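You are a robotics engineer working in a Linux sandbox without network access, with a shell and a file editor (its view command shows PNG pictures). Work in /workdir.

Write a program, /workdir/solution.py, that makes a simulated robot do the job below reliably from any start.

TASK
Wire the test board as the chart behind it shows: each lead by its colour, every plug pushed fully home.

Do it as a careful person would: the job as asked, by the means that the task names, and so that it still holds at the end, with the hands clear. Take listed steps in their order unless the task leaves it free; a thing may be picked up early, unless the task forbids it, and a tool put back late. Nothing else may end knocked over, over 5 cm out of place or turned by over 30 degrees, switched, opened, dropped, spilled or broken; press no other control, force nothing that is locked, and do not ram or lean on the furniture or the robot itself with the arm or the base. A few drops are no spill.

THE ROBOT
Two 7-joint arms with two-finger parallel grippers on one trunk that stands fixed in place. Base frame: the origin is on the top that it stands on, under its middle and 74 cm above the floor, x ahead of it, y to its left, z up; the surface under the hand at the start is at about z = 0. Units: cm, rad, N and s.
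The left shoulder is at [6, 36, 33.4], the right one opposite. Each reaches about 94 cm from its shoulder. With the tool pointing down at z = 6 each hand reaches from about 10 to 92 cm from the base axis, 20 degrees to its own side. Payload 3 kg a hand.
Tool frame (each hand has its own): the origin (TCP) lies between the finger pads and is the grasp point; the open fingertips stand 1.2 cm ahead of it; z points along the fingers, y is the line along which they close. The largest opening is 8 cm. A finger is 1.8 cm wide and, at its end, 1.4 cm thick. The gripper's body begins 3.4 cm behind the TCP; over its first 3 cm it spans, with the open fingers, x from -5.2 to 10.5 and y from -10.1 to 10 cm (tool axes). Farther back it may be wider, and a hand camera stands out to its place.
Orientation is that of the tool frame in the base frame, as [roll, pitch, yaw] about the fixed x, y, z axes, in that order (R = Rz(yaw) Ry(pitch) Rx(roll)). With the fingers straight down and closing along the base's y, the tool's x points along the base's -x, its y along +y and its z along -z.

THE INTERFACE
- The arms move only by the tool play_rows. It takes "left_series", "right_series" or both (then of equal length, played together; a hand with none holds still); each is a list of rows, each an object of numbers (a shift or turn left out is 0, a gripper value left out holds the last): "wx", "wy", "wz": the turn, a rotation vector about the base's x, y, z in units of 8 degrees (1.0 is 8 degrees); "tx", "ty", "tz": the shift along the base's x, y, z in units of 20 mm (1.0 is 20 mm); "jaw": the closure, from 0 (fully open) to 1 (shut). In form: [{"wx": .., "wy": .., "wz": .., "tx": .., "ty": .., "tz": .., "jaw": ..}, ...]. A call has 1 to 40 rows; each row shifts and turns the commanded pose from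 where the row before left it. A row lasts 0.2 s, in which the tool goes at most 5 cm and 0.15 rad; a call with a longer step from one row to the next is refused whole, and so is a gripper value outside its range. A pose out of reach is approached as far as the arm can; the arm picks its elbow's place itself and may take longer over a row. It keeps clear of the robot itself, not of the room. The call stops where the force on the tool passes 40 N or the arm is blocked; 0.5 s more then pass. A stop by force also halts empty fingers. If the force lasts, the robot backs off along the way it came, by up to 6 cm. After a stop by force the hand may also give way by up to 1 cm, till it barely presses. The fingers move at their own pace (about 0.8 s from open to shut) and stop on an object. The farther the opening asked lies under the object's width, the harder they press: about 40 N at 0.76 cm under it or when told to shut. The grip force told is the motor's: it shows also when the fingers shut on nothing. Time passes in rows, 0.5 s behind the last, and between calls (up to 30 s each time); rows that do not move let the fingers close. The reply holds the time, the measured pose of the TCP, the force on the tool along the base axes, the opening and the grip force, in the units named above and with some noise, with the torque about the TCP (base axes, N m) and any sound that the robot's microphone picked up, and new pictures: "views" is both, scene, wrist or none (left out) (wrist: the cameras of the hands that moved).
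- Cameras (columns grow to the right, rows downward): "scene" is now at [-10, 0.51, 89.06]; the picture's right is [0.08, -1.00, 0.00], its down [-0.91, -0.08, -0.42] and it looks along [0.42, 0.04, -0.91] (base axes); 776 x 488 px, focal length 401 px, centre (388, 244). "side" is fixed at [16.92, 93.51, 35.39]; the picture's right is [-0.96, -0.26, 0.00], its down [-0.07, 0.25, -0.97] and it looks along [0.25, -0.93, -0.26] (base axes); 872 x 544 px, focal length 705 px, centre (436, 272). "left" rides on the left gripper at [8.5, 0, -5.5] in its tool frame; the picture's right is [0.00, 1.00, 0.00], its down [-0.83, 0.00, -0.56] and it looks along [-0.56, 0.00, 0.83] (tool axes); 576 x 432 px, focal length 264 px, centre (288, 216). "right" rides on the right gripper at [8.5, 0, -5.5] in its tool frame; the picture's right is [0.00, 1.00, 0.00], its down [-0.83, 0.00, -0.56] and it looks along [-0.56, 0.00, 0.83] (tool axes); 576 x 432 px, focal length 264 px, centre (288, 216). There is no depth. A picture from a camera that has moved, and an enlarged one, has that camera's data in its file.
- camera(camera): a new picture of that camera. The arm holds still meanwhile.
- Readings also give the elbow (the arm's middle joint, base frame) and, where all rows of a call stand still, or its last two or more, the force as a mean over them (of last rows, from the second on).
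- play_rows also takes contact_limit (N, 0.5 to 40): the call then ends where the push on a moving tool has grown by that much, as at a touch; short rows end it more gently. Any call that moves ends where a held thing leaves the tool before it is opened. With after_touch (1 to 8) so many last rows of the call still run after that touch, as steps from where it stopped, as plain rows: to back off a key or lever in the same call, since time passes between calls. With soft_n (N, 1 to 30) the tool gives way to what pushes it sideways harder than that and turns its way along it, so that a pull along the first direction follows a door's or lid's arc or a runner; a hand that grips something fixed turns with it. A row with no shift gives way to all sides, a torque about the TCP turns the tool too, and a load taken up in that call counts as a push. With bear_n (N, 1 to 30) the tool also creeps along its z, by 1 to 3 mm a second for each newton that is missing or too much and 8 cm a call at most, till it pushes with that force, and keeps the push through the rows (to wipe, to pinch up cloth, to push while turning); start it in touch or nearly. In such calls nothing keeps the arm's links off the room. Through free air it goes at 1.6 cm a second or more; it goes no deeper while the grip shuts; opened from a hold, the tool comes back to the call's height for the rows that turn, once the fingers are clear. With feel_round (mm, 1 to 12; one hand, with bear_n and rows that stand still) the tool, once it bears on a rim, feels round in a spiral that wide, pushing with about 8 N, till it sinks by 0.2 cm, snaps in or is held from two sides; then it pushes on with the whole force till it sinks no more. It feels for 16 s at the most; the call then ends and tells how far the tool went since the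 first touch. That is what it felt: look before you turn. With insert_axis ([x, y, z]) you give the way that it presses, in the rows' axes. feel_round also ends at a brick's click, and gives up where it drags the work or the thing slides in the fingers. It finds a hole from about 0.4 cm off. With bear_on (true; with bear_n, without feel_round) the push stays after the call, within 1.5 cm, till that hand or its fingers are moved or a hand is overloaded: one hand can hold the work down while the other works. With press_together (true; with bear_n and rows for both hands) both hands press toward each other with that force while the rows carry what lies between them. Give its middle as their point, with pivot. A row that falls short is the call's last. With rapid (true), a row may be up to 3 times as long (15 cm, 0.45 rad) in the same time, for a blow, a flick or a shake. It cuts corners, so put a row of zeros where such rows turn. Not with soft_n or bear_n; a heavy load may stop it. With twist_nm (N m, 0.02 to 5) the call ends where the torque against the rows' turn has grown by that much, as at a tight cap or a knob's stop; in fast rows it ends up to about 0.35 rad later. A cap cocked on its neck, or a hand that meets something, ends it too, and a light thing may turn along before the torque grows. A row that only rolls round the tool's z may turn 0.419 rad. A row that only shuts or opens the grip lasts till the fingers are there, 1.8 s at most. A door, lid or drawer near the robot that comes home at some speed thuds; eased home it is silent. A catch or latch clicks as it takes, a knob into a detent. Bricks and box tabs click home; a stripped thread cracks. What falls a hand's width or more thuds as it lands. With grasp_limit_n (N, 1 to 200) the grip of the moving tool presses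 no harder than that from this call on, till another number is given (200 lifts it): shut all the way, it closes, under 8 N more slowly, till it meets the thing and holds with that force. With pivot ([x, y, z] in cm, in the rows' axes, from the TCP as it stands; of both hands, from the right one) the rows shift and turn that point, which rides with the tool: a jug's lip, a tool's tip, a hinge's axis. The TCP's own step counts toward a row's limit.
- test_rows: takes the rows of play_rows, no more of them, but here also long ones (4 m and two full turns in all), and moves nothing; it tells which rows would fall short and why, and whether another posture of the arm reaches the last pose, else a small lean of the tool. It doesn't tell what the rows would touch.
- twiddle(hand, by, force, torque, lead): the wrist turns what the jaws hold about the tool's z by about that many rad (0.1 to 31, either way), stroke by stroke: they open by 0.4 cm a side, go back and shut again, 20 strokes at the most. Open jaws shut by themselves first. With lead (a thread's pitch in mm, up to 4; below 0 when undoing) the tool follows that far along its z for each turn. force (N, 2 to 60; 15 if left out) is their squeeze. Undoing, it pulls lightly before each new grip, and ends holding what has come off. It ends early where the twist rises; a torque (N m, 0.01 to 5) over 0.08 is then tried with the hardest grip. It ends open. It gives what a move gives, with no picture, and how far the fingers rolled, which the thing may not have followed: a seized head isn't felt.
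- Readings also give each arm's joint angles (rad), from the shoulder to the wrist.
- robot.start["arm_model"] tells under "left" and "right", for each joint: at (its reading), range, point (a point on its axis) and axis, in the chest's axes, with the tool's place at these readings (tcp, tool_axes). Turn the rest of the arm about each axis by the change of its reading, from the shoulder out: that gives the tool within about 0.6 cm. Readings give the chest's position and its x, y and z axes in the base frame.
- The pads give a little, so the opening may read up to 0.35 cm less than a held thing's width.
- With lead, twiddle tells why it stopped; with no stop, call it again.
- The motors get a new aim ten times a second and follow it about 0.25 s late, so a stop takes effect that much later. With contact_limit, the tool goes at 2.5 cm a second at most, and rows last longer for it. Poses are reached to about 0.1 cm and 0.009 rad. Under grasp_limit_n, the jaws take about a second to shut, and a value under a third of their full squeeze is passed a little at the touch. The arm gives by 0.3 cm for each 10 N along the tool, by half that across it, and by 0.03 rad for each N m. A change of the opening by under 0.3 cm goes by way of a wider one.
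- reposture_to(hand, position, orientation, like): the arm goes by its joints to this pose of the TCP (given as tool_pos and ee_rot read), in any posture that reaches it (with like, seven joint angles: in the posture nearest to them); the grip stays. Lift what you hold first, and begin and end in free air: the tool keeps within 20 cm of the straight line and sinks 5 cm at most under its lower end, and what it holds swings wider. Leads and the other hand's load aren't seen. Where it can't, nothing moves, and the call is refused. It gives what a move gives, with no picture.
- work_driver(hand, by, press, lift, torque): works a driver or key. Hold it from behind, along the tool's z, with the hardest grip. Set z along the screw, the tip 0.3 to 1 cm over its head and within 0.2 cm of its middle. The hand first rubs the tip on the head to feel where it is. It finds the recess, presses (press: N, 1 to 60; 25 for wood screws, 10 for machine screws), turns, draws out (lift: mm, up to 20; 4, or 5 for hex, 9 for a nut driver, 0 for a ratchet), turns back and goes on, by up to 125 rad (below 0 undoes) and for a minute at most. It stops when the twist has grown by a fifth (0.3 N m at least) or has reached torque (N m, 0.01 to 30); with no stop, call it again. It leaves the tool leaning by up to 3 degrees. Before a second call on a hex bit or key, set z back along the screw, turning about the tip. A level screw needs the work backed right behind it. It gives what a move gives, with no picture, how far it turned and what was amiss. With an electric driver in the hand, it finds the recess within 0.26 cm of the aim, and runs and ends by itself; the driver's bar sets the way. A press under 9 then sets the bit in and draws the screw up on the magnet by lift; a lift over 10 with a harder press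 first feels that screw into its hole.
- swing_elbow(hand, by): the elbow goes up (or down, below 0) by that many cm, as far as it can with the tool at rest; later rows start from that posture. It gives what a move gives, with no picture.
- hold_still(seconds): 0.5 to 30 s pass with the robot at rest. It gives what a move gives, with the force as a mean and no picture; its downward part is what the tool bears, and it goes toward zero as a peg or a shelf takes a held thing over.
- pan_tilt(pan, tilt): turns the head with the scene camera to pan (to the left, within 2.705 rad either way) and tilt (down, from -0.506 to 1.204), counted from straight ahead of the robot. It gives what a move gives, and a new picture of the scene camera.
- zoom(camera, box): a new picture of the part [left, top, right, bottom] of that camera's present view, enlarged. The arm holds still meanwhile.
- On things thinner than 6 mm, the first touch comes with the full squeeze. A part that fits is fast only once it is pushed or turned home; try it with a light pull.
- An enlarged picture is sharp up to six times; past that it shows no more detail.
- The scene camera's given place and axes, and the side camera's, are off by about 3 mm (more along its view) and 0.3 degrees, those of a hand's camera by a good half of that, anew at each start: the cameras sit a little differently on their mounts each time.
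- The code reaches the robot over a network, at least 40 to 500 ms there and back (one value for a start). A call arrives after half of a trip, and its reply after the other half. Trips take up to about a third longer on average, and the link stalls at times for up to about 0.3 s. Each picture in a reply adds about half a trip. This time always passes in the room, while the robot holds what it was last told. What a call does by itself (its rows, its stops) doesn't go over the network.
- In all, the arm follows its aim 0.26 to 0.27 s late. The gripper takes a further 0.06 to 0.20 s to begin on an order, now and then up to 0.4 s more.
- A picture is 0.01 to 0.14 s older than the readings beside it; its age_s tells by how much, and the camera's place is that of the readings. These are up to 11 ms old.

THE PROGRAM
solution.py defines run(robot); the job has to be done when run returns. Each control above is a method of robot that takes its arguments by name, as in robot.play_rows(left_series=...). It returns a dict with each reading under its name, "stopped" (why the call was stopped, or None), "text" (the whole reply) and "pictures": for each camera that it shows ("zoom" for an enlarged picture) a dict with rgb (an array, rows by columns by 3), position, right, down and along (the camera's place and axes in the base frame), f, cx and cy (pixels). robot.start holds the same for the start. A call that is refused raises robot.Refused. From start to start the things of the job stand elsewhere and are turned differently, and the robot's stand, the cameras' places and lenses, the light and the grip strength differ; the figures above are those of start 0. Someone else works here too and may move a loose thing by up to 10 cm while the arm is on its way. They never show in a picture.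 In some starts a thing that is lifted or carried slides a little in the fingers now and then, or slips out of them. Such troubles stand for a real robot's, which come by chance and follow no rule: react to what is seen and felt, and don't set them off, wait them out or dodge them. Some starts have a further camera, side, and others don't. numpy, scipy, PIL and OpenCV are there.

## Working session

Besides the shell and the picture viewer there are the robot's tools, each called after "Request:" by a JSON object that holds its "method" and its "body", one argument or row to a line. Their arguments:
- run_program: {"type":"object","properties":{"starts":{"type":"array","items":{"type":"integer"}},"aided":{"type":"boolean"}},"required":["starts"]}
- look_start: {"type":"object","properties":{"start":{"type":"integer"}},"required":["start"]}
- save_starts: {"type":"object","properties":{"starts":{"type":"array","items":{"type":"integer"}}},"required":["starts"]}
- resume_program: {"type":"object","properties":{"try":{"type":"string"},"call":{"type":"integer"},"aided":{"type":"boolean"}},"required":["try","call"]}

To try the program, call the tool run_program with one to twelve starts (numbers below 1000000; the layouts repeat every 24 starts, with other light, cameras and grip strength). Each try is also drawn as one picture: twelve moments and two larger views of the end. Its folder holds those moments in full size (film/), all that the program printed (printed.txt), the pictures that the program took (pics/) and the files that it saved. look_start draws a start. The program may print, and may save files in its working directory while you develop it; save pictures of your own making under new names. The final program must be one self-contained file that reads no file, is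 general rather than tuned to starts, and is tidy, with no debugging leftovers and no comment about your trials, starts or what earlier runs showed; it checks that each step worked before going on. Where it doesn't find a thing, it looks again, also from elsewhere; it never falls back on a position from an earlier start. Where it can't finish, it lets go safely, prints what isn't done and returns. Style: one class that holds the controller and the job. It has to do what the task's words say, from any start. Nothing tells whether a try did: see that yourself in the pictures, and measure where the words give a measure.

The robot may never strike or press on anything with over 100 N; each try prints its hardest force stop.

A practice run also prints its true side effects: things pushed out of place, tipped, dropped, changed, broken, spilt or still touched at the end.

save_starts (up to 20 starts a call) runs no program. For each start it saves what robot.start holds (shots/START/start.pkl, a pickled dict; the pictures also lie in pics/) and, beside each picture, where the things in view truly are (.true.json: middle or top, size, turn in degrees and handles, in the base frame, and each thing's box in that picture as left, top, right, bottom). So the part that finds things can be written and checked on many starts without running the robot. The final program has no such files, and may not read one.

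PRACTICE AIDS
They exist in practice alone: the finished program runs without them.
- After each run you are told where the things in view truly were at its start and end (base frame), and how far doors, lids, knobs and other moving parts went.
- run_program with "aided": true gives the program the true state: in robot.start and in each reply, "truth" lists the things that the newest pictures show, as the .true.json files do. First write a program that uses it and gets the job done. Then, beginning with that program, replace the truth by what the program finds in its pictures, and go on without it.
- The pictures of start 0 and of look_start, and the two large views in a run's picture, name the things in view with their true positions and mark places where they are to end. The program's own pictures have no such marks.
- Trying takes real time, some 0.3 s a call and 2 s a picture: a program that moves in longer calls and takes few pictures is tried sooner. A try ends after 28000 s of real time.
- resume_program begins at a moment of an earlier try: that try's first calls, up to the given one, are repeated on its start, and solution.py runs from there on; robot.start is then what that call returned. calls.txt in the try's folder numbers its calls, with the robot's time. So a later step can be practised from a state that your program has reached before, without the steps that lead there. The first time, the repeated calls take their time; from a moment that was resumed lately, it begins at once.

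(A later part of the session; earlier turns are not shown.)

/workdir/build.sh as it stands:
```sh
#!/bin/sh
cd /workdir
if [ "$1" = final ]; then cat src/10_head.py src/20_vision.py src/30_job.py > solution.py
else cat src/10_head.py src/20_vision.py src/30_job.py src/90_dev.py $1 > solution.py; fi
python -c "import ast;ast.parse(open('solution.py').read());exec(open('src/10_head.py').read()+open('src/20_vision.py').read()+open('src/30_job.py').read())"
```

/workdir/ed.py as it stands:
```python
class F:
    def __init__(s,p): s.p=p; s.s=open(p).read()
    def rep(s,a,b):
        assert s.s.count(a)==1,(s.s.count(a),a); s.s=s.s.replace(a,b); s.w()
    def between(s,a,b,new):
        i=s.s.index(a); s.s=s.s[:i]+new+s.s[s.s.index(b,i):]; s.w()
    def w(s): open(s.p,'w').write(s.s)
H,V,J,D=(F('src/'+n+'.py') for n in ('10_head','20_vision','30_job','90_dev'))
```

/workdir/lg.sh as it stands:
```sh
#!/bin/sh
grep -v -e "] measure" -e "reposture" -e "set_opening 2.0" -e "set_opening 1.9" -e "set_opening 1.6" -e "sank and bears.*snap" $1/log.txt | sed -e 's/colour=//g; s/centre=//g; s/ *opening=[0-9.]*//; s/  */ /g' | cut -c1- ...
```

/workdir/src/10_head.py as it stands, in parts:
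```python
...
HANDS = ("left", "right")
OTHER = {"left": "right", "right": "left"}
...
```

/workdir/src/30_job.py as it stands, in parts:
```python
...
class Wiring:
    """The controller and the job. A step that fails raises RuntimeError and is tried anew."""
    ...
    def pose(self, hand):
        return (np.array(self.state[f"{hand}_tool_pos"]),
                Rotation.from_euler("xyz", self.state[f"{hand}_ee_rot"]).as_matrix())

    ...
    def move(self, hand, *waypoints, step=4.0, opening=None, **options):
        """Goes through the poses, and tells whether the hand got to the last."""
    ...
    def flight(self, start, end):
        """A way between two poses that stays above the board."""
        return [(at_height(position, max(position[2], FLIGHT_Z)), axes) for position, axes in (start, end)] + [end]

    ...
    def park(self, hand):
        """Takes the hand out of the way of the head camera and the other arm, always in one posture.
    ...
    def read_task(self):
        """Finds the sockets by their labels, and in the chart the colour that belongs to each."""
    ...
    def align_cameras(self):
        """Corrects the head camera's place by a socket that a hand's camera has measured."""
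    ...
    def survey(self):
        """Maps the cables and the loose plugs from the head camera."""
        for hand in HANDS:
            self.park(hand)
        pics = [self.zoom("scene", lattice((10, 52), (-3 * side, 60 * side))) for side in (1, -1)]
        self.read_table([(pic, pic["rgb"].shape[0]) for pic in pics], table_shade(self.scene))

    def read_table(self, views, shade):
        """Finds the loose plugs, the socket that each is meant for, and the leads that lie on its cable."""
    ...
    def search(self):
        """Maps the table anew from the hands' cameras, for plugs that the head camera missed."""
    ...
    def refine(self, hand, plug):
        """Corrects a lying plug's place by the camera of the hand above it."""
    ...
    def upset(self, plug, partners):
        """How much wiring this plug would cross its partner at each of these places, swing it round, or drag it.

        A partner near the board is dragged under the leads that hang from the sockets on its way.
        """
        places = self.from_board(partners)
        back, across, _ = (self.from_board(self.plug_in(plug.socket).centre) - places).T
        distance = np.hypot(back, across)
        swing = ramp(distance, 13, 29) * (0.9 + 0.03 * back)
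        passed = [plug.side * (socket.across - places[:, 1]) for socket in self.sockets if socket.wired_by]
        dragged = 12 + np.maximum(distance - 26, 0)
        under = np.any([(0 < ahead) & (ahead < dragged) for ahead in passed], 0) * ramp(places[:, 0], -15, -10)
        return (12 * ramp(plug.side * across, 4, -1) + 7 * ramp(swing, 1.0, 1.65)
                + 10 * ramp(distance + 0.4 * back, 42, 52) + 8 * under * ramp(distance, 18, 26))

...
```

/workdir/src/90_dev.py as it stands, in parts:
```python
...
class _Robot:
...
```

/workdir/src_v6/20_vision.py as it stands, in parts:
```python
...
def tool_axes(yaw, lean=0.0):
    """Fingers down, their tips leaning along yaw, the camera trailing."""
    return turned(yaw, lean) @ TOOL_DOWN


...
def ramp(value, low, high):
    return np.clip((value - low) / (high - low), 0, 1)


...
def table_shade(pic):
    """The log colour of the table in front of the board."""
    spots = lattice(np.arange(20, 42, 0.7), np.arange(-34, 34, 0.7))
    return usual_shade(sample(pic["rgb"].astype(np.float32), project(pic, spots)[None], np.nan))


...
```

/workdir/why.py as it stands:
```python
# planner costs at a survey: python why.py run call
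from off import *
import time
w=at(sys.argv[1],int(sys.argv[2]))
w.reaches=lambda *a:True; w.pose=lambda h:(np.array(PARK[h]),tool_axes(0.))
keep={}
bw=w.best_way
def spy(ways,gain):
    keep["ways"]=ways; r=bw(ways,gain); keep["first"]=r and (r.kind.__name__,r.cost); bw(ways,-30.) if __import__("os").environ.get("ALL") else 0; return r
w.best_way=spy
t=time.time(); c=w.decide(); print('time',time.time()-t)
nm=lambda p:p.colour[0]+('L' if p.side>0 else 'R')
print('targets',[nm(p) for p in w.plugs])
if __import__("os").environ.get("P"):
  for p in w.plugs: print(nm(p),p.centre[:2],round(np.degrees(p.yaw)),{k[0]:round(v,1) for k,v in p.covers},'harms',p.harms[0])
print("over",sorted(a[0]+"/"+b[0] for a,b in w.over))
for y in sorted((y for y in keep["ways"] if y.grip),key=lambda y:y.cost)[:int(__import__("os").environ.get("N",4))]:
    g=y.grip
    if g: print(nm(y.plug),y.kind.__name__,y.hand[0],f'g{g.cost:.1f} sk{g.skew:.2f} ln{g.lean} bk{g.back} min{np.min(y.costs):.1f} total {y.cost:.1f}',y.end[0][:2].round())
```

```bash
cd /workdir && cat > /tmp/e5.py <<'EOF'
from ed import *
J.between('''        passed = [plug.side''','''        return (12 * ramp(plug.side * across''','''        under = 0.0
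        for socket in self.sockets:
            ahead = plug.side * (socket.across - places[:, 1]) * bool(socket.wired_by)
            under = np.maximum(under, (0 < ahead) * (ahead < 25) * ramp(places[:, 0] - 13 * (ahead > 12), -15, -10))
''')
J.rep('''        A partner near the board is dragged under the leads that hang from the sockets on its way.
''','''        A partner near the board is dragged under the leads that hang from the sockets on its way;
        from far off, only one that lies beside the board.
''')
EOF
PYTHONPATH=. python /tmp/e5.py && ./build.sh && for a in "025_start108 67" "025_start107 66" "024_start101 251" "025_start103 66"; do N=1 python why.py runs/$a | tail -1; done
cat > /tmp/x.py <<'EOF'

def run(robot):
    w = Wiring(_Robot(robot))
    for h in HANDS: w.park(h)
    def jam(h, s):
        w.state = robot.reposture_to(hand=h, position=[30., -15. * s, 14.], orientation=Rotation.from_matrix(tool_axes(0., .21)).as_euler("xyz").tolist(), like=[-1.494, -0.681, 2.735, 1.845, 0.086, 0.606, 1.264])
        w.move(h, (np.array([33., -21. * s, 9.]), tool_axes(0., .21)), (np.array([27.6, -26. * s, 6.]), tool_axes(0., .21)))
        print("at", w.state[h + "_tool_pos"], w.state[h + "_joint angles"])
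        w.park(h)
        print("after", w.state[h + "_tool_pos"], w.state[h + "_joint angles"])
    jam("left", 1); jam("right", -1)
    mv = w.move
    w.move = lambda *a, **k: False if "contact_limit" in k else mv(*a, **k)
    jam("left", 1)
    for y in (-40., -33.):
        for z in (12., 8.):
            print(y, z, w.move("left", (np.array([36., y, 12.]), tool_axes(0., .21)), (np.array([36., y, z]), tool_axes(0., .21)))); w.park("left"); print(w.state["left_tool_pos"])
EOF
./build.sh /tmp/x.py
```

```text
yR shift l g0.0 sk0.00 ln0.21 bk0.35 min0.0 total 2.8 [ 31. -24.]
bR wire r g0.9 sk0.15 ln0.31 bk0.35 min0.9 total 0.9 [43.  5.]
rL wire l g0.2 sk0.00 ln0.31 bk0.35 min0.2 total 0.2 [43. -2.]
bR wire r g0.2 sk0.15 ln0.21 bk0.35 min0.2 total 3.5 [43. -5.]
```

Request:
{"method": "run_program", "body": {
  "starts": [113],
  "aided": true
}}

```text
start 113: the program ran to its end; ended at 140 s after 35 calls; force stops 0; side effects: none; picture: runs/028_start113/film.png
truly, at the start (base frame, cm): green lead middle [27.9, 9.4, 0.3]; green plug middle [39.2, 13.0, 0.8], turned -98.0 degrees; green plug middle [37.7, 2.7, 0.8], turned -98.0 degrees; yellow lead middle [26.8, -29.7, 0.3]; yellow plug middle [35.3, -21.3, 0.8], turned -72.0 degrees; yellow plug middle [38.6, -31.2, 0.8], turned -72.0 degrees; blue lead middle [14.9, 15.8, 0.3]; blue plug middle [26.1, 19.7, 0.8], turned -97.0 degrees; blue plug middle [24.8, 9.3, 0.8], turned -97.0 degrees; white lead middle [23.1, -9.5, 0.3]; white plug middle [33.5, -3.8, 0.8], turned -87.0 degrees; white plug middle [34.0, -14.2, 0.8], turned -87.0 degrees; red lead middle [36.0, -50.9, 0.3]; red plug middle [42.2, -41.0, 0.8], turned -59.0 degrees; red plug middle [47.6, -49.9, 0.8],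 turned -59.0 degrees; wiring chart middle [62.5, -5.1, 13.3], turned -88.0 degrees
truly, at the end (base frame, cm): green lead middle [27.9, 9.4, 0.3]; green plug middle [39.2, 13.0, 0.8], turned -98.0 degrees; green plug middle [37.7, 2.7, 0.8], turned -98.0 degrees; yellow lead middle [26.8, -29.7, 0.3]; yellow plug middle [35.3, -21.3, 0.8], turned -72.0 degrees; yellow plug middle [38.6, -31.2, 0.8], turned -72.0 degrees; blue lead middle [14.9, 15.8, 0.3]; blue plug middle [26.1, 19.7, 0.8], turned -97.0 degrees; blue plug middle [24.8, 9.3, 0.8], turned -97.0 degrees; white lead middle [23.1, -9.5, 0.3]; white plug middle [33.5, -3.8, 0.8], turned -87.0 degrees; white plug middle [34.0, -14.2, 0.8], turned -87.0 degrees; red lead middle [36.0, -50.9, 0.3]; red plug middle [42.2, -41.0, 0.8], turned -59.0 degrees; red plug middle [47.6, -49.9, 0.8], turned -59.0 degrees
at [27.69, -25.97, 5.88] [-1.33, -0.815, 2.562, 1.812, 0.374, 0.6, 1.087]
after [40.03, 62.02, 42.0] [0.087, -0.52, -0.616, 2.258, -0.297, 1.333, -0.394]
at [27.59, 26.06, 5.92] [-1.328, -0.817, 2.562, 1.808, 0.375, 0.604, 1.089]
after [39.96, -62.0, 41.98] [-0.295, -0.438, -0.304, 2.272, -0.134, 1.292, -0.536]
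at [27.58, -26.02, 5.91] [-1.328, -0.815, 2.562, 1.815, 0.37, 0.593, 1.093]
after [39.91, 62.04, 41.85] [0.403, -0.681, -0.834, 2.248, -0.49, 1.412, -0.22]
-40.0 12.0 True
[40.04, 61.89, 42.15]
-40.0 8.0 True
[39.75, 62.05, 42.06]
-33.0 12.0 True
[40.16, 61.95, 42.11]
-33.0 8.0 True
[39.98, 61.93, 42.12]
```

```bash
cd /workdir && ./build.sh && awk 'length>120{print FILENAME": "FNR": "length}' src/10_head.py src/20_vision.py src/30_job.py
```

```text
(no output)
```

Request:
{"method": "run_program", "body": {
  "starts": [115,116,117,119,104,110,111,118]
}}

```text
start 115: the program ran to its end; ended at 834 s after 349 calls; force stops 0; side effects: none; picture: runs/029_start115/film.png
truly, at the start (base frame, cm): green lead middle [17.9, 0.7, 0.3]; green plug middle [24.9, 10.2, 0.8], turned -62.0 degrees; green plug middle [29.7, 1.0, 0.8], turned -62.0 degrees; yellow lead middle [28.9, -8.3, 0.3]; yellow plug middle [37.6, -0.2, 0.8], turned -73.0 degrees; yellow plug middle [40.7, -10.1, 0.8], turned -73.0 degrees; blue lead middle [31.7, 39.0, 0.3]; blue plug middle [42.9, 43.1, 0.8], turned -96.0 degrees; blue plug middle [41.8, 32.7, 0.8], turned -96.0 degrees; white lead middle [30.7, -10.7, 0.4]; white plug middle [41.3, -5.4, 0.8], turned -90.0 degrees; white plug middle [41.2, -15.8, 0.8], turned -90.0 degrees; red lead middle [22.2, -21.4, 0.3]; red plug middle [32.3, -15.3, 0.8], turned -85.0 degrees; red plug middle [33.1, -25.7, 0.8], turned -85.0 degrees; wiring chart middle [62.0, -1.1, 13.3], turned -92.0 degrees
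truly, at the end (base frame, cm): green lead middle [33.6, 20.2, 1.9]; green plug middle [43.7, 28.0, 4.0], turned -90.0 degrees; green plug middle [43.7, 11.7, 4.0], turned -94.0 degrees; yellow lead middle [33.8, -0.5, 1.9]; yellow plug middle [43.7, 8.3, 4.0], turned -90.0 degrees; yellow plug middle [43.7, -9.5, 4.0], turned -90.0 degrees; blue lead middle [33.4, 12.6, 2.0]; blue plug middle [43.7, 19.5, 4.0], turned -90.0 degrees; blue plug middle [43.7, 5.1, 4.0], turned -93.0 degrees; white lead middle [34.0, -8.1, 2.2]; white plug middle [43.7, 1.7, 4.1], turned -90.0 degrees; white plug middle [43.7, -18.0, 4.1], turned -90.0 degrees; red lead middle [34.9, -14.2, 2.3]; red plug middle [43.5, -1.7, 4.0], turned -87.0 degrees; red plug middle [43.6, -26.5, 4.0], turned -90.0 degrees
calls 349 time 834.0 wired 10

start 116: the program ran to its end; ended at 956 s after 400 calls; force stops 0; side effects: none; picture: runs/029_start116/film.png
truly, at the start (base frame, cm): green lead middle [29.2, 24.2, 0.3]; green plug middle [39.1, 30.8, 0.8], turned -82.0 degrees; green plug middle [40.5, 20.5, 0.8], turned -82.0 degrees; yellow lead middle [18.8, 6.2, 0.4]; yellow plug middle [29.9, 10.8, 0.8], turned -90.0 degrees; yellow plug middle [29.1, 1.6, 0.8], turned -89.0 degrees; blue lead middle [24.2, 38.3, 0.3]; blue plug middle [31.6, 47.5, 0.8], turned -65.0 degrees; blue plug middle [36.0, 38.1, 0.8], turned -65.0 degrees; white lead middle [24.3, 8.1, 0.3]; white plug middle [32.8, 16.0, 0.8], turned -78.0 degrees; white plug middle [36.2, 6.0, 0.8], turned -74.0 degrees; red lead middle [30.0, -24.0, 0.3]; red plug middle [38.2, -15.6, 0.8], turned -71.0 degrees; red plug middle [41.6, -25.4, 0.8], turned -71.0 degrees; wiring chart middle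 [62.7, 15.8, 13.3], turned -94.0 degrees
truly, at the end (base frame, cm): green lead middle [33.7, 29.9, 1.9]; green plug middle [43.7, 38.0, 4.0], turned -90.0 degrees; green plug middle [43.7, 21.6, 4.0], turned -90.0 degrees; yellow lead middle [33.8, 9.6, 1.9]; yellow plug middle [43.6, 18.4, 4.0], turned -93.0 degrees; yellow plug middle [43.7, 0.5, 4.0], turned -90.0 degrees; blue lead middle [33.5, 22.2, 2.0]; blue plug middle [43.7, 29.5, 4.0], turned -90.0 degrees; blue plug middle [43.7, 15.0, 4.0], turned -90.0 degrees; white lead middle [34.0, 1.7, 1.9]; white plug middle [43.6, 11.6, 4.0], turned -86.0 degrees; white plug middle [43.7, -8.0, 4.1], turned -90.0 degrees; red lead middle [34.9, -4.0, 2.4]; red plug middle [43.5, 8.4, 4.0], turned -89.0 degrees; red plug middle [43.6, -16.5, 4.0], turned -90.0 degrees
calls 400 time 956.4 wired 10

start 117: the program ran to its end; ended at 893 s after 343 calls; force stops 0; side effects: none; picture: runs/029_start117/film.png
truly, at the start (base frame, cm): green lead middle [24.5, 19.1, 0.3]; green plug middle [36.3, 20.3, 0.8], turned -110.0 degrees; green plug middle [32.7, 10.6, 0.8], turned -110.0 degrees; yellow lead middle [25.9, -7.1, 0.3]; yellow plug middle [35.5, -0.1, 0.8], turned -80.0 degrees; yellow plug middle [37.4, -10.3, 0.8], turned -80.0 degrees; blue lead middle [31.1, 42.1, 0.3]; blue plug middle [42.8, 44.2, 0.8], turned -106.0 degrees; blue plug middle [40.0, 34.2, 0.8], turned -106.0 degrees; white lead middle [21.4, -2.6, 0.4]; white plug middle [30.7, 4.7, 0.8], turned -77.0 degrees; white plug middle [32.9, -5.4, 0.8], turned -78.0 degrees; red lead middle [34.0, -36.7, 0.3]; red plug middle [40.9, -27.3, 0.8], turned -63.0 degrees; red plug middle [45.7, -36.5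, 0.8], turned -63.0 degrees; wiring chart middle [63.3, 1.9, 13.3], turned -89.0 degrees
truly, at the end (base frame, cm): green lead middle [33.6, 20.0, 1.9]; green plug middle [43.7, 28.0, 4.0], turned -90.0 degrees; green plug middle [43.7, 11.7, 4.0], turned -93.0 degrees; yellow lead middle [33.8, -0.6, 2.0]; yellow plug middle [43.7, 8.3, 4.0], turned -90.0 degrees; yellow plug middle [43.7, -9.5, 4.0], turned -90.0 degrees; blue lead middle [33.4, 12.5, 1.9]; blue plug middle [43.7, 19.5, 4.0], turned -90.0 degrees; blue plug middle [43.7, 5.1, 4.0], turned -92.0 degrees; white lead middle [34.0, -8.0, 2.1]; white plug middle [43.7, 1.7, 4.0], turned -91.0 degrees; white plug middle [43.7, -18.0, 4.0], turned -90.0 degrees; red lead middle [34.9, -14.1, 2.5]; red plug middle [43.6, -1.6, 4.0], turned -90.0 degrees; red plug middle [43.5, -26.5, 4.1], turned -90.0 degrees
calls 343 time 893.1 wired 10

start 119: the program ran to its end; ended at 1011 s after 421 calls; force stops 0; side effects: none; picture: runs/029_start119/film.png
truly, at the start (base frame, cm): green lead middle [22.6, 15.0, 0.3]; green plug middle [32.9, 20.9, 0.8], turned -86.0 degrees; green plug middle [33.6, 10.5, 0.8], turned -86.0 degrees; yellow lead middle [19.1, -15.9, 0.3]; yellow plug middle [28.1, -8.0, 0.8], turned -76.0 degrees; yellow plug middle [30.8, -18.1, 0.8], turned -73.0 degrees; blue lead middle [30.7, 35.9, 0.3]; blue plug middle [41.5, 40.8, 0.8], turned -92.0 degrees; blue plug middle [41.3, 30.4, 0.8], turned -92.0 degrees; white lead middle [29.0, -0.9, 0.3]; white plug middle [39.2, 5.1, 0.8], turned -85.0 degrees; white plug middle [40.1, -5.2, 0.8], turned -86.0 degrees; red lead middle [27.7, -21.7, 0.4]; red plug middle [37.8, -15.9, 0.8], turned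 -86.0 degrees; red plug middle [38.5, -26.2, 0.8], turned -87.0 degrees; wiring chart middle [62.5, 6.1, 13.3], turned -91.0 degrees
truly, at the end (base frame, cm): green lead middle [33.6, 20.0, 1.9]; green plug middle [43.7, 28.0, 4.0], turned -90.0 degrees; green plug middle [43.7, 11.7, 4.0], turned -93.0 degrees; yellow lead middle [33.7, -0.7, 2.1]; yellow plug middle [43.7, 8.3, 4.0], turned -90.0 degrees; yellow plug middle [43.7, -9.5, 4.0], turned -90.0 degrees; blue lead middle [33.5, 12.0, 2.0]; blue plug middle [43.7, 19.5, 4.0], turned -90.0 degrees; blue plug middle [43.7, 4.9, 4.0], turned -87.0 degrees; white lead middle [34.1, -8.1, 1.9]; white plug middle [43.7, 1.8, 4.0], turned -92.0 degrees; white plug middle [43.7, -18.0, 4.1], turned -91.0 degrees; red lead middle [34.9, -14.1, 2.5]; red plug middle [43.6, -1.6, 4.0], turned -90.0 degrees; red plug middle [43.6, -26.5, 4.0], turned -90.0 degrees
Trying again: the yellow plug has turned in the fingers.
calls 421 time 1011.2 wired 10

start 104: the program ran to its end; ended at 957 s after 404 calls; force stops 0; side effects: none; picture: runs/029_start104/film.png
truly, at the start (base frame, cm): green lead middle [23.8, 16.1, 0.4]; green plug middle [33.9, 22.4, 0.8], turned -83.0 degrees; green plug middle [35.0, 12.1, 0.8], turned -84.0 degrees; yellow lead middle [27.7, -22.0, 0.4]; yellow plug middle [33.7, -11.8, 0.8], turned -56.0 degrees; yellow plug middle [39.6, -20.5, 0.8], turned -57.0 degrees; blue lead middle [28.8, 20.3, 0.3]; blue plug middle [36.3, 29.6, 0.8], turned -65.0 degrees; blue plug middle [40.7, 20.2, 0.8], turned -65.0 degrees; white lead middle [30.4, -8.1, 0.3]; white plug middle [40.9, -2.7, 0.8], turned -89.0 degrees; white plug middle [41.2, -13.1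, 0.8], turned -87.0 degrees; red lead middle [26.6, -31.6, 0.4]; red plug middle [38.2, -29.1, 0.8], turned -105.0 degrees; red plug middle [35.5, -39.2, 0.8], turned -105.0 degrees; wiring chart middle [63.6, 3.2, 13.3], turned -89.0 degrees
truly, at the end (base frame, cm): green lead middle [33.6, 20.1, 2.1]; green plug middle [43.7, 28.0, 4.1], turned -90.0 degrees; green plug middle [43.7, 11.7, 4.0], turned -93.0 degrees; yellow lead middle [33.7, -0.7, 2.1]; yellow plug middle [43.7, 8.3, 4.0], turned -90.0 degrees; yellow plug middle [43.7, -9.5, 4.0], turned -90.0 degrees; blue lead middle [33.5, 12.2, 1.9]; blue plug middle [43.7, 19.5, 4.0], turned -90.0 degrees; blue plug middle [43.7, 4.9, 4.0], turned -88.0 degrees; white lead middle [34.1, -8.1, 1.9]; white plug middle [43.7, 1.7, 4.0], turned -91.0 degrees; white plug middle [43.7, -18.0, 4.1], turned -90.0 degrees; red lead middle [34.9, -14.0, 2.6]; red plug middle [43.6, -1.6, 4.0], turned -91.0 degrees; red plug middle [43.6, -26.5, 4.0], turned -91.0 degrees
Trying again: the green plug slipped out of the fingers.
calls 404 time 957.3 wired 10

start 110: the program ran to its end; ended at 1033 s after 433 calls; force stops 0; side effects: none; picture: runs/029_start110/film.png
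truly, at the start (base frame, cm): green lead middle [23.2, 24.3, 0.4]; green plug middle [34.9, 23.1, 0.8], turned -121.0 degrees; green plug middle [29.7, 14.5, 0.8], turned -121.0 degrees; yellow lead middle [17.2, -13.7, 0.4]; yellow plug middle [28.0, -8.8, 0.8], turned -91.0 degrees; yellow plug middle [27.8, -19.2, 0.8], turned -92.0 degrees; blue lead middle [25.3, 35.2, 0.4]; blue plug middle [36.2, 40.1, 0.8], turned -92.0 degrees; blue plug middle [35.8, 29.7, 0.8], turned -94.0 degrees; white lead middle [22.4, -0.2, 0.3]; white plug middle [30.4, 8.5, 0.8], turned -69.0 degrees; white plug middle [34.2, -1.2, 0.8], turned -69.0 degrees; red lead middle [21.1, -17.9, 0.3]; red plug middle [32.3, -14.6, 0.8], turned -99.0 degrees; red plug middle [30.7, -24.8, 0.8], turned -99.0 degrees; wiring chart middle [62.1, 10.5, 13.3], turned -88.0 degrees
truly, at the end (base frame, cm): green lead middle [33.6, 20.1, 2.1]; green plug middle [43.7, 28.0, 4.0], turned -90.0 degrees; green plug middle [43.7, 11.7, 4.0], turned -93.0 degrees; yellow lead middle [33.7, -0.6, 2.0]; yellow plug middle [43.7, 8.3, 4.0], turned -90.0 degrees; yellow plug middle [43.7, -9.5, 4.0], turned -90.0 degrees; blue lead middle [33.5, 12.1, 1.9]; blue plug middle [43.7, 19.5, 4.1], turned -90.0 degrees; blue plug middle [43.7, 4.9, 4.0], turned -86.0 degrees; white lead middle [34.1, -8.1, 1.9]; white plug middle [43.7, 1.7, 4.0], turned -89.0 degrees; white plug middle [43.7, -18.0, 4.1], turned -91.0 degrees; red lead middle [35.1, -14.2, 1.9]; red plug middle [43.6, -1.6, 4.0], turned -88.0 degrees; red plug middle [43.6, -26.5, 4.0], turned -90.0 degrees
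calls 433 time 1032.8 wired 10

start 111: the program ran to its end; ended at 934 s after 401 calls; force stops 0; side effects: none; picture: runs/029_start111/film.png
truly, at the start (base frame, cm): green lead middle [17.5, 13.0, 0.5]; green plug middle [27.8, 20.1, 0.8], turned -77.0 degrees; green plug middle [28.2, 9.6, 1.0], turned -78.0 degrees; yellow lead middle [15.8, 1.4, 0.5]; yellow plug middle [27.2, 1.0, 0.8], turned -119.0 degrees; yellow plug middle [23.1, -8.6, 0.8], turned -120.0 degrees; blue lead middle [25.9, 33.8, 0.3]; blue plug middle [37.8, 34.6, 0.8], turned -112.0 degrees; blue plug middle [33.9, 24.9, 0.8], turned -112.0 degrees; white lead middle [23.5, 4.2, 0.3]; white plug middle [35.2, 4.0, 0.8], turned -118.0 degrees; white plug middle [30.7, -5.3, 0.8], turned -117.0 degrees; red lead middle [29.4, -17.0, 0.3]; red plug middle [40.9, -15.0, 0.8], turned -106.0 degrees; red plug middle [37.9, -25.0, 0.8], turned -106.0 degrees; wiring chart middle [63.5, 5.3, 13.3], turned -88.0 degrees
truly, at the end (base frame, cm): green lead middle [33.6, 19.7, 2.1]; green plug middle [43.7, 28.0, 4.0], turned -90.0 degrees; green plug middle [43.7, 11.6, 4.0], turned -90.0 degrees; yellow lead middle [33.8, -0.5, 1.9]; yellow plug middle [43.7, 8.3, 4.0], turned -89.0 degrees; yellow plug middle [43.8, -9.5, 4.0], turned -90.0 degrees; blue lead middle [33.5, 12.3, 1.9]; blue plug middle [43.7, 19.5, 4.0], turned -90.0 degrees; blue plug middle [43.7, 5.0, 4.0], turned -90.0 degrees; white lead middle [34.0, -8.2, 1.9]; white plug middle [43.7, 1.6, 4.0], turned -87.0 degrees; white plug middle [43.7, -18.0, 4.1], turned -90.0 degrees; red lead middle [35.0, -14.1, 2.4]; red plug middle [43.6, -1.6, 4.0], turned -90.0 degrees; red plug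 middle [43.6, -26.5, 4.0], turned -90.0 degrees
calls 401 time 934.0 wired 10

start 118: the program ran to its end; ended at 985 s after 430 calls; force stops 0; side effects: none; picture: runs/029_start118/film.png
truly, at the start (base frame, cm): green lead middle [25.7, 20.6, 0.4]; green plug middle [37.5, 20.4, 0.8], turned -116.0 degrees; green plug middle [32.9, 11.1, 0.8], turned -118.0 degrees; yellow lead middle [25.4, -8.7, 0.3]; yellow plug middle [32.8, 0.7, 0.8], turned -64.0 degrees; yellow plug middle [37.3, -8.7, 0.8], turned -64.0 degrees; blue lead middle [26.3, 24.9, 0.4]; blue plug middle [31.5, 35.1, 0.8], turned -54.0 degrees; blue plug middle [38.4, 27.1, 0.8], turned -59.0 degrees; white lead middle [30.1, 8.3, 0.3]; white plug middle [41.0, 13.0, 0.8], turned -94.0 degrees; white plug middle [40.5, 2.6, 0.8], turned -93.0 degrees; red lead middle [28.5, -21.2, 0.3]; red plug middle [40.2, -21.0, 0.8], turned -116.0 degrees; red plug middle [35.7, -30.4, 0.8], turned -116.0 degrees; wiring chart middle [64.1, -1.0, 13.3], turned -89.0 degrees
truly, at the end (base frame, cm): green lead middle [33.7, 19.8, 2.0]; green plug middle [43.7, 28.0, 4.0], turned -90.0 degrees; green plug middle [43.7, 11.6, 4.1], turned -90.0 degrees; yellow lead middle [33.8, -0.6, 2.0]; yellow plug middle [43.7, 8.3, 4.0], turned -91.0 degrees; yellow plug middle [43.8, -9.5, 4.0], turned -90.0 degrees; blue lead middle [33.5, 12.2, 2.0]; blue plug middle [43.7, 19.5, 4.0], turned -90.0 degrees; blue plug middle [43.7, 5.0, 4.0], turned -90.0 degrees; white lead middle [34.1, -7.7, 1.8]; white plug middle [43.7, 1.7, 4.1], turned -90.0 degrees; white plug middle [43.7, -18.0, 4.1], turned -90.0 degrees; red lead middle [35.1, -14.2, 1.8]; red plug middle [43.6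, -1.7, 4.0], turned -88.0 degrees; red plug middle [43.6, -26.5, 4.0], turned -90.0 degrees
Trying again: the left arm has too little room to carry the blue plug.
calls 430 time 985.4 wired 10
```

```bash
cd /workdir; grep -h SHORT runs/029_*/log.txt | cut -c1-130 | sed 's/.*(row [0-9]*: //; s/; short.*//' | sort | uniq -c; ./lg.sh runs/029_start119 150 | grep -B5 -A7 "has turned" | grep -v set_op; ./lg.sh runs/029_start118 200 | grep -B3 -A3 "too little"; grep -h "gap_at" runs/02[459]_*/log.txt | awk '{print $3}' | sort -n | awk '{a[NR]=$1} END{print NR, a[1], a[int(NR/2)], a[NR-6],a[NR-5],a[NR-4],a[NR-3],a[NR-2],a[NR-1],a[NR]}'
```

```text
      1 joint 5 at its end (1 is at the shoulder)
      6 joint 5, 6 at its end (1 is at the shoulder)
      1 joint 6 at its end (1 is at the shoulder)
[302] plugs r(37,-21,-2) r(38,-32,-11) y(28,-1,49)
[303] > wire yL(28,-1) l -7.7 sk0.00 ln0.21 bk0.35 sl0.8 cl0.30 g0.3
[311] fit [-0.26 -0.06 0.01] 0.93 
[316] fit [ 0.24 0. -0.71 0.28] 0.89 
[316] ! the yellow plug has turned in the fingers
[318] play_rows left [27.1, -1.9, 2.65] [0.2, -0.2, 0.7] 1.58 the force on the tool changed by as much as was asked; the c 
[326] plugs r(37,-21,-2) r(38,-32,-11) y(28,-1,53)
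[327] > wire yL(28,-1) r -5.2 sk0.00 ln0.21 bk0.35 sl1.5 cl0.30 g0.0
[335] fit [-0.18 -0.11 0.02] 0.93 
[340] fit [ 0.13 0.05 -0.04 0.04] 0.91 
[351] > wire bR(38,41) l 8.2 sk0.00 ln0.12 bk0.35 sl1.5 cl0.30 g1.3
[358] left hand would fall short: row 4 (row 4: joint 4 at its end (1 is at the shoulder); short by 6.8 cm and 0.0 rad; another posture of the arm reaches the last pose)
[359] left hand would fall short: row 4 (row 4: joint 4 at its end (1 is at the shoulder); short by 6.8 cm and 0.0 rad; another posture of the arm reaches the last pose)
[359] ! the left arm has too little room to carry the blue plug
[363] plugs b(38,51,7) b(38,41,3)
[364] > wire bR(38,41) l 12.5 sk0.00 ln0.12 bk0.35 sl1.5 cl0.30 g1.3
[367] fit [ 0.32 -0.06 -0.01] 0.86 
242 -0.16 -0.03 0.09 0.10 0.10 0.10 0.11 0.11 0.32
```

```bash
cd /workdir && cat > /tmp/e6.py <<'EOF'
from ed import *
J.between('''    def search(self):''','''    def refine(self''','''    def search(self):
        """Maps the table anew from the hands' cameras, for plugs that the head camera missed; keeps the better map."""
        views, known = [], len(self.plugs)
        for hand, y in (("left", -26.0), ("left", 0.0), ("right", 26.0)):
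            self.park(OTHER[hand])
            self.move(hand, *self.flight(self.pose(hand), (np.array([31.0, y, 25.0]), tool_axes(0.0))), opening=8.0)
            views.append((self.robot.camera(camera=hand)["pictures"][hand], 280))
        self.park("right")
        self.read_table(views, table_shade(views[1][0]))
        if len(self.plugs) <= known:
            self.survey()

''')
EOF
PYTHONPATH=. python /tmp/e6.py && cat > /tmp/x.py <<'EOF'

def run(robot):
    w = Wiring(_Robot(robot))
    for h in HANDS: w.park(h)
    w.read_task(); w.align_cameras(); w.survey()
    A = list(w.plugs); w.plugs = []
    w.search()
    print(len(A), len(w.plugs), [(p.colour[0], round(float(min([np.linalg.norm(p.centre - q.centre) for q in w.plugs if q.colour == p.colour] or [99])), 1)) for p in A])
EOF
./build.sh /tmp/x.py
```

```text
(no output)
```

Request:
{"method": "run_program", "body": {
  "starts": [113,105],
  "aided": true
}}

```text
start 113: the program ran to its end; ended at 56 s after 24 calls; force stops 0; side effects: none; picture: runs/030_start113/film.png
truly, at the start (base frame, cm): green lead middle [27.9, 9.4, 0.3]; green plug middle [39.2, 13.0, 0.8], turned -98.0 degrees; green plug middle [37.7, 2.7, 0.8], turned -98.0 degrees; yellow lead middle [26.8, -29.7, 0.3]; yellow plug middle [35.3, -21.3, 0.8], turned -72.0 degrees; yellow plug middle [38.6, -31.2, 0.8], turned -72.0 degrees; blue lead middle [14.9, 15.8, 0.3]; blue plug middle [26.1, 19.7, 0.8], turned -97.0 degrees; blue plug middle [24.8, 9.3, 0.8], turned -97.0 degrees; white lead middle [23.1, -9.5, 0.3]; white plug middle [33.5, -3.8, 0.8], turned -87.0 degrees; white plug middle [34.0, -14.2, 0.8], turned -87.0 degrees; red lead middle [36.0, -50.9, 0.3]; red plug middle [42.2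, -41.0, 0.8], turned -59.0 degrees; red plug middle [47.6, -49.9, 0.8], turned -59.0 degrees; wiring chart middle [62.5, -5.1, 13.3], turned -88.0 degrees
truly, at the end (base frame, cm): green lead middle [27.9, 9.4, 0.3]; green plug middle [39.2, 13.0, 0.8], turned -98.0 degrees; green plug middle [37.7, 2.7, 0.8], turned -98.0 degrees; yellow lead middle [26.8, -29.7, 0.3]; yellow plug middle [35.3, -21.3, 0.8], turned -72.0 degrees; yellow plug middle [38.6, -31.2, 0.8], turned -72.0 degrees; blue lead middle [14.9, 15.8, 0.3]; blue plug middle [26.1, 19.7, 0.8], turned -97.0 degrees; blue plug middle [24.8, 9.3, 0.8], turned -97.0 degrees; white lead middle [23.1, -9.5, 0.3]; white plug middle [33.5, -3.8, 0.8], turned -87.0 degrees; white plug middle [34.0, -14.2, 0.8], turned -87.0 degrees; red lead middle [36.0, -50.9, 0.3]; red plug middle [42.2, -41.0, 0.8], turned -59.0 degrees; red plug middle [47.6, -49.9, 0.8], turned -59.0 degrees
10 10 [('r', 0.6), ('r', 0.2), ('y', 0.2), ('y', 0.6), ('g', 0.5), ('g', 0.4), ('b', 0.1), ('b', 0.2), ('w', 0.2), ('w', 0.8)]

start 105: the program ran to its end; ended at 53 s after 24 calls; force stops 0; side effects: none; picture: runs/030_start105/film.png
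truly, at the start (base frame, cm): green lead middle [29.7, 32.1, 0.5]; green plug middle [40.9, 30.3, 0.8], turned -130.0 degrees; green plug middle [35.6, 21.2, 0.8], turned -124.0 degrees; yellow lead middle [16.7, -1.7, 0.3]; yellow plug middle [27.8, 2.7, 0.8], turned -94.0 degrees; yellow plug middle [27.0, -7.6, 0.8], turned -94.0 degrees; blue lead middle [30.6, 37.4, 0.3]; blue plug middle [35.6, 48.2, 0.8], turned -51.0 degrees; blue plug middle [42.1, 40.1, 0.8], turned -51.0 degrees; white lead middle [30.5, 10.5, 0.3]; white plug middle [41.7, 14.6, 0.8], turned -96.0 degrees; white plug middle [40.6, 4.2, 0.8], turned -96.0 degrees; red lead middle [31.1, -26.3, 0.3]; red plug middle [38.4, -17.2, 0.8], turned -65.0 degrees; red plug middle [42.8, -26.6, 0.8], turned -65.0 degrees; wiring chart middle [61.9, 8.6, 13.3], turned -89.0 degrees
truly, at the end (base frame, cm): green lead middle [29.7, 32.1, 0.5]; green plug middle [40.9, 30.3, 0.8], turned -130.0 degrees; green plug middle [35.6, 21.2, 0.8], turned -124.0 degrees; yellow lead middle [16.7, -1.7, 0.3]; yellow plug middle [27.8, 2.7, 0.8], turned -94.0 degrees; yellow plug middle [27.0, -7.6, 0.8], turned -94.0 degrees; blue lead middle [30.6, 37.4, 0.3]; blue plug middle [35.6, 48.2, 0.8], turned -51.0 degrees; blue plug middle [42.1, 40.1, 0.8], turned -51.0 degrees; white lead middle [30.5, 10.5, 0.3]; white plug middle [41.7, 14.6, 0.8], turned -96.0 degrees; white plug middle [40.6, 4.2, 0.8], turned -96.0 degrees; red lead middle [31.1, -26.3, 0.3]; red plug middle [38.4, -17.2, 0.8], turned -65.0 degrees; red plug middle [42.8, -26.6, 0.8], turned -65.0 degrees
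10 10 [('r', 0.7), ('r', 0.4), ('y', 0.4), ('y', 0.5), ('g', 0.0), ('g', 0.1), ('b', 0.0), ('b', 0.1), ('w', 0.5), ('w', 0.5)]
```

```bash
cd /workdir && ./build.sh && rm -rf src_v7 && cp -r src src_v7 && awk 'length>120{print FILENAME": "FNR": "length}' src/10_head.py src/20_vision.py src/30_job.py
```

```text
(no output)
```

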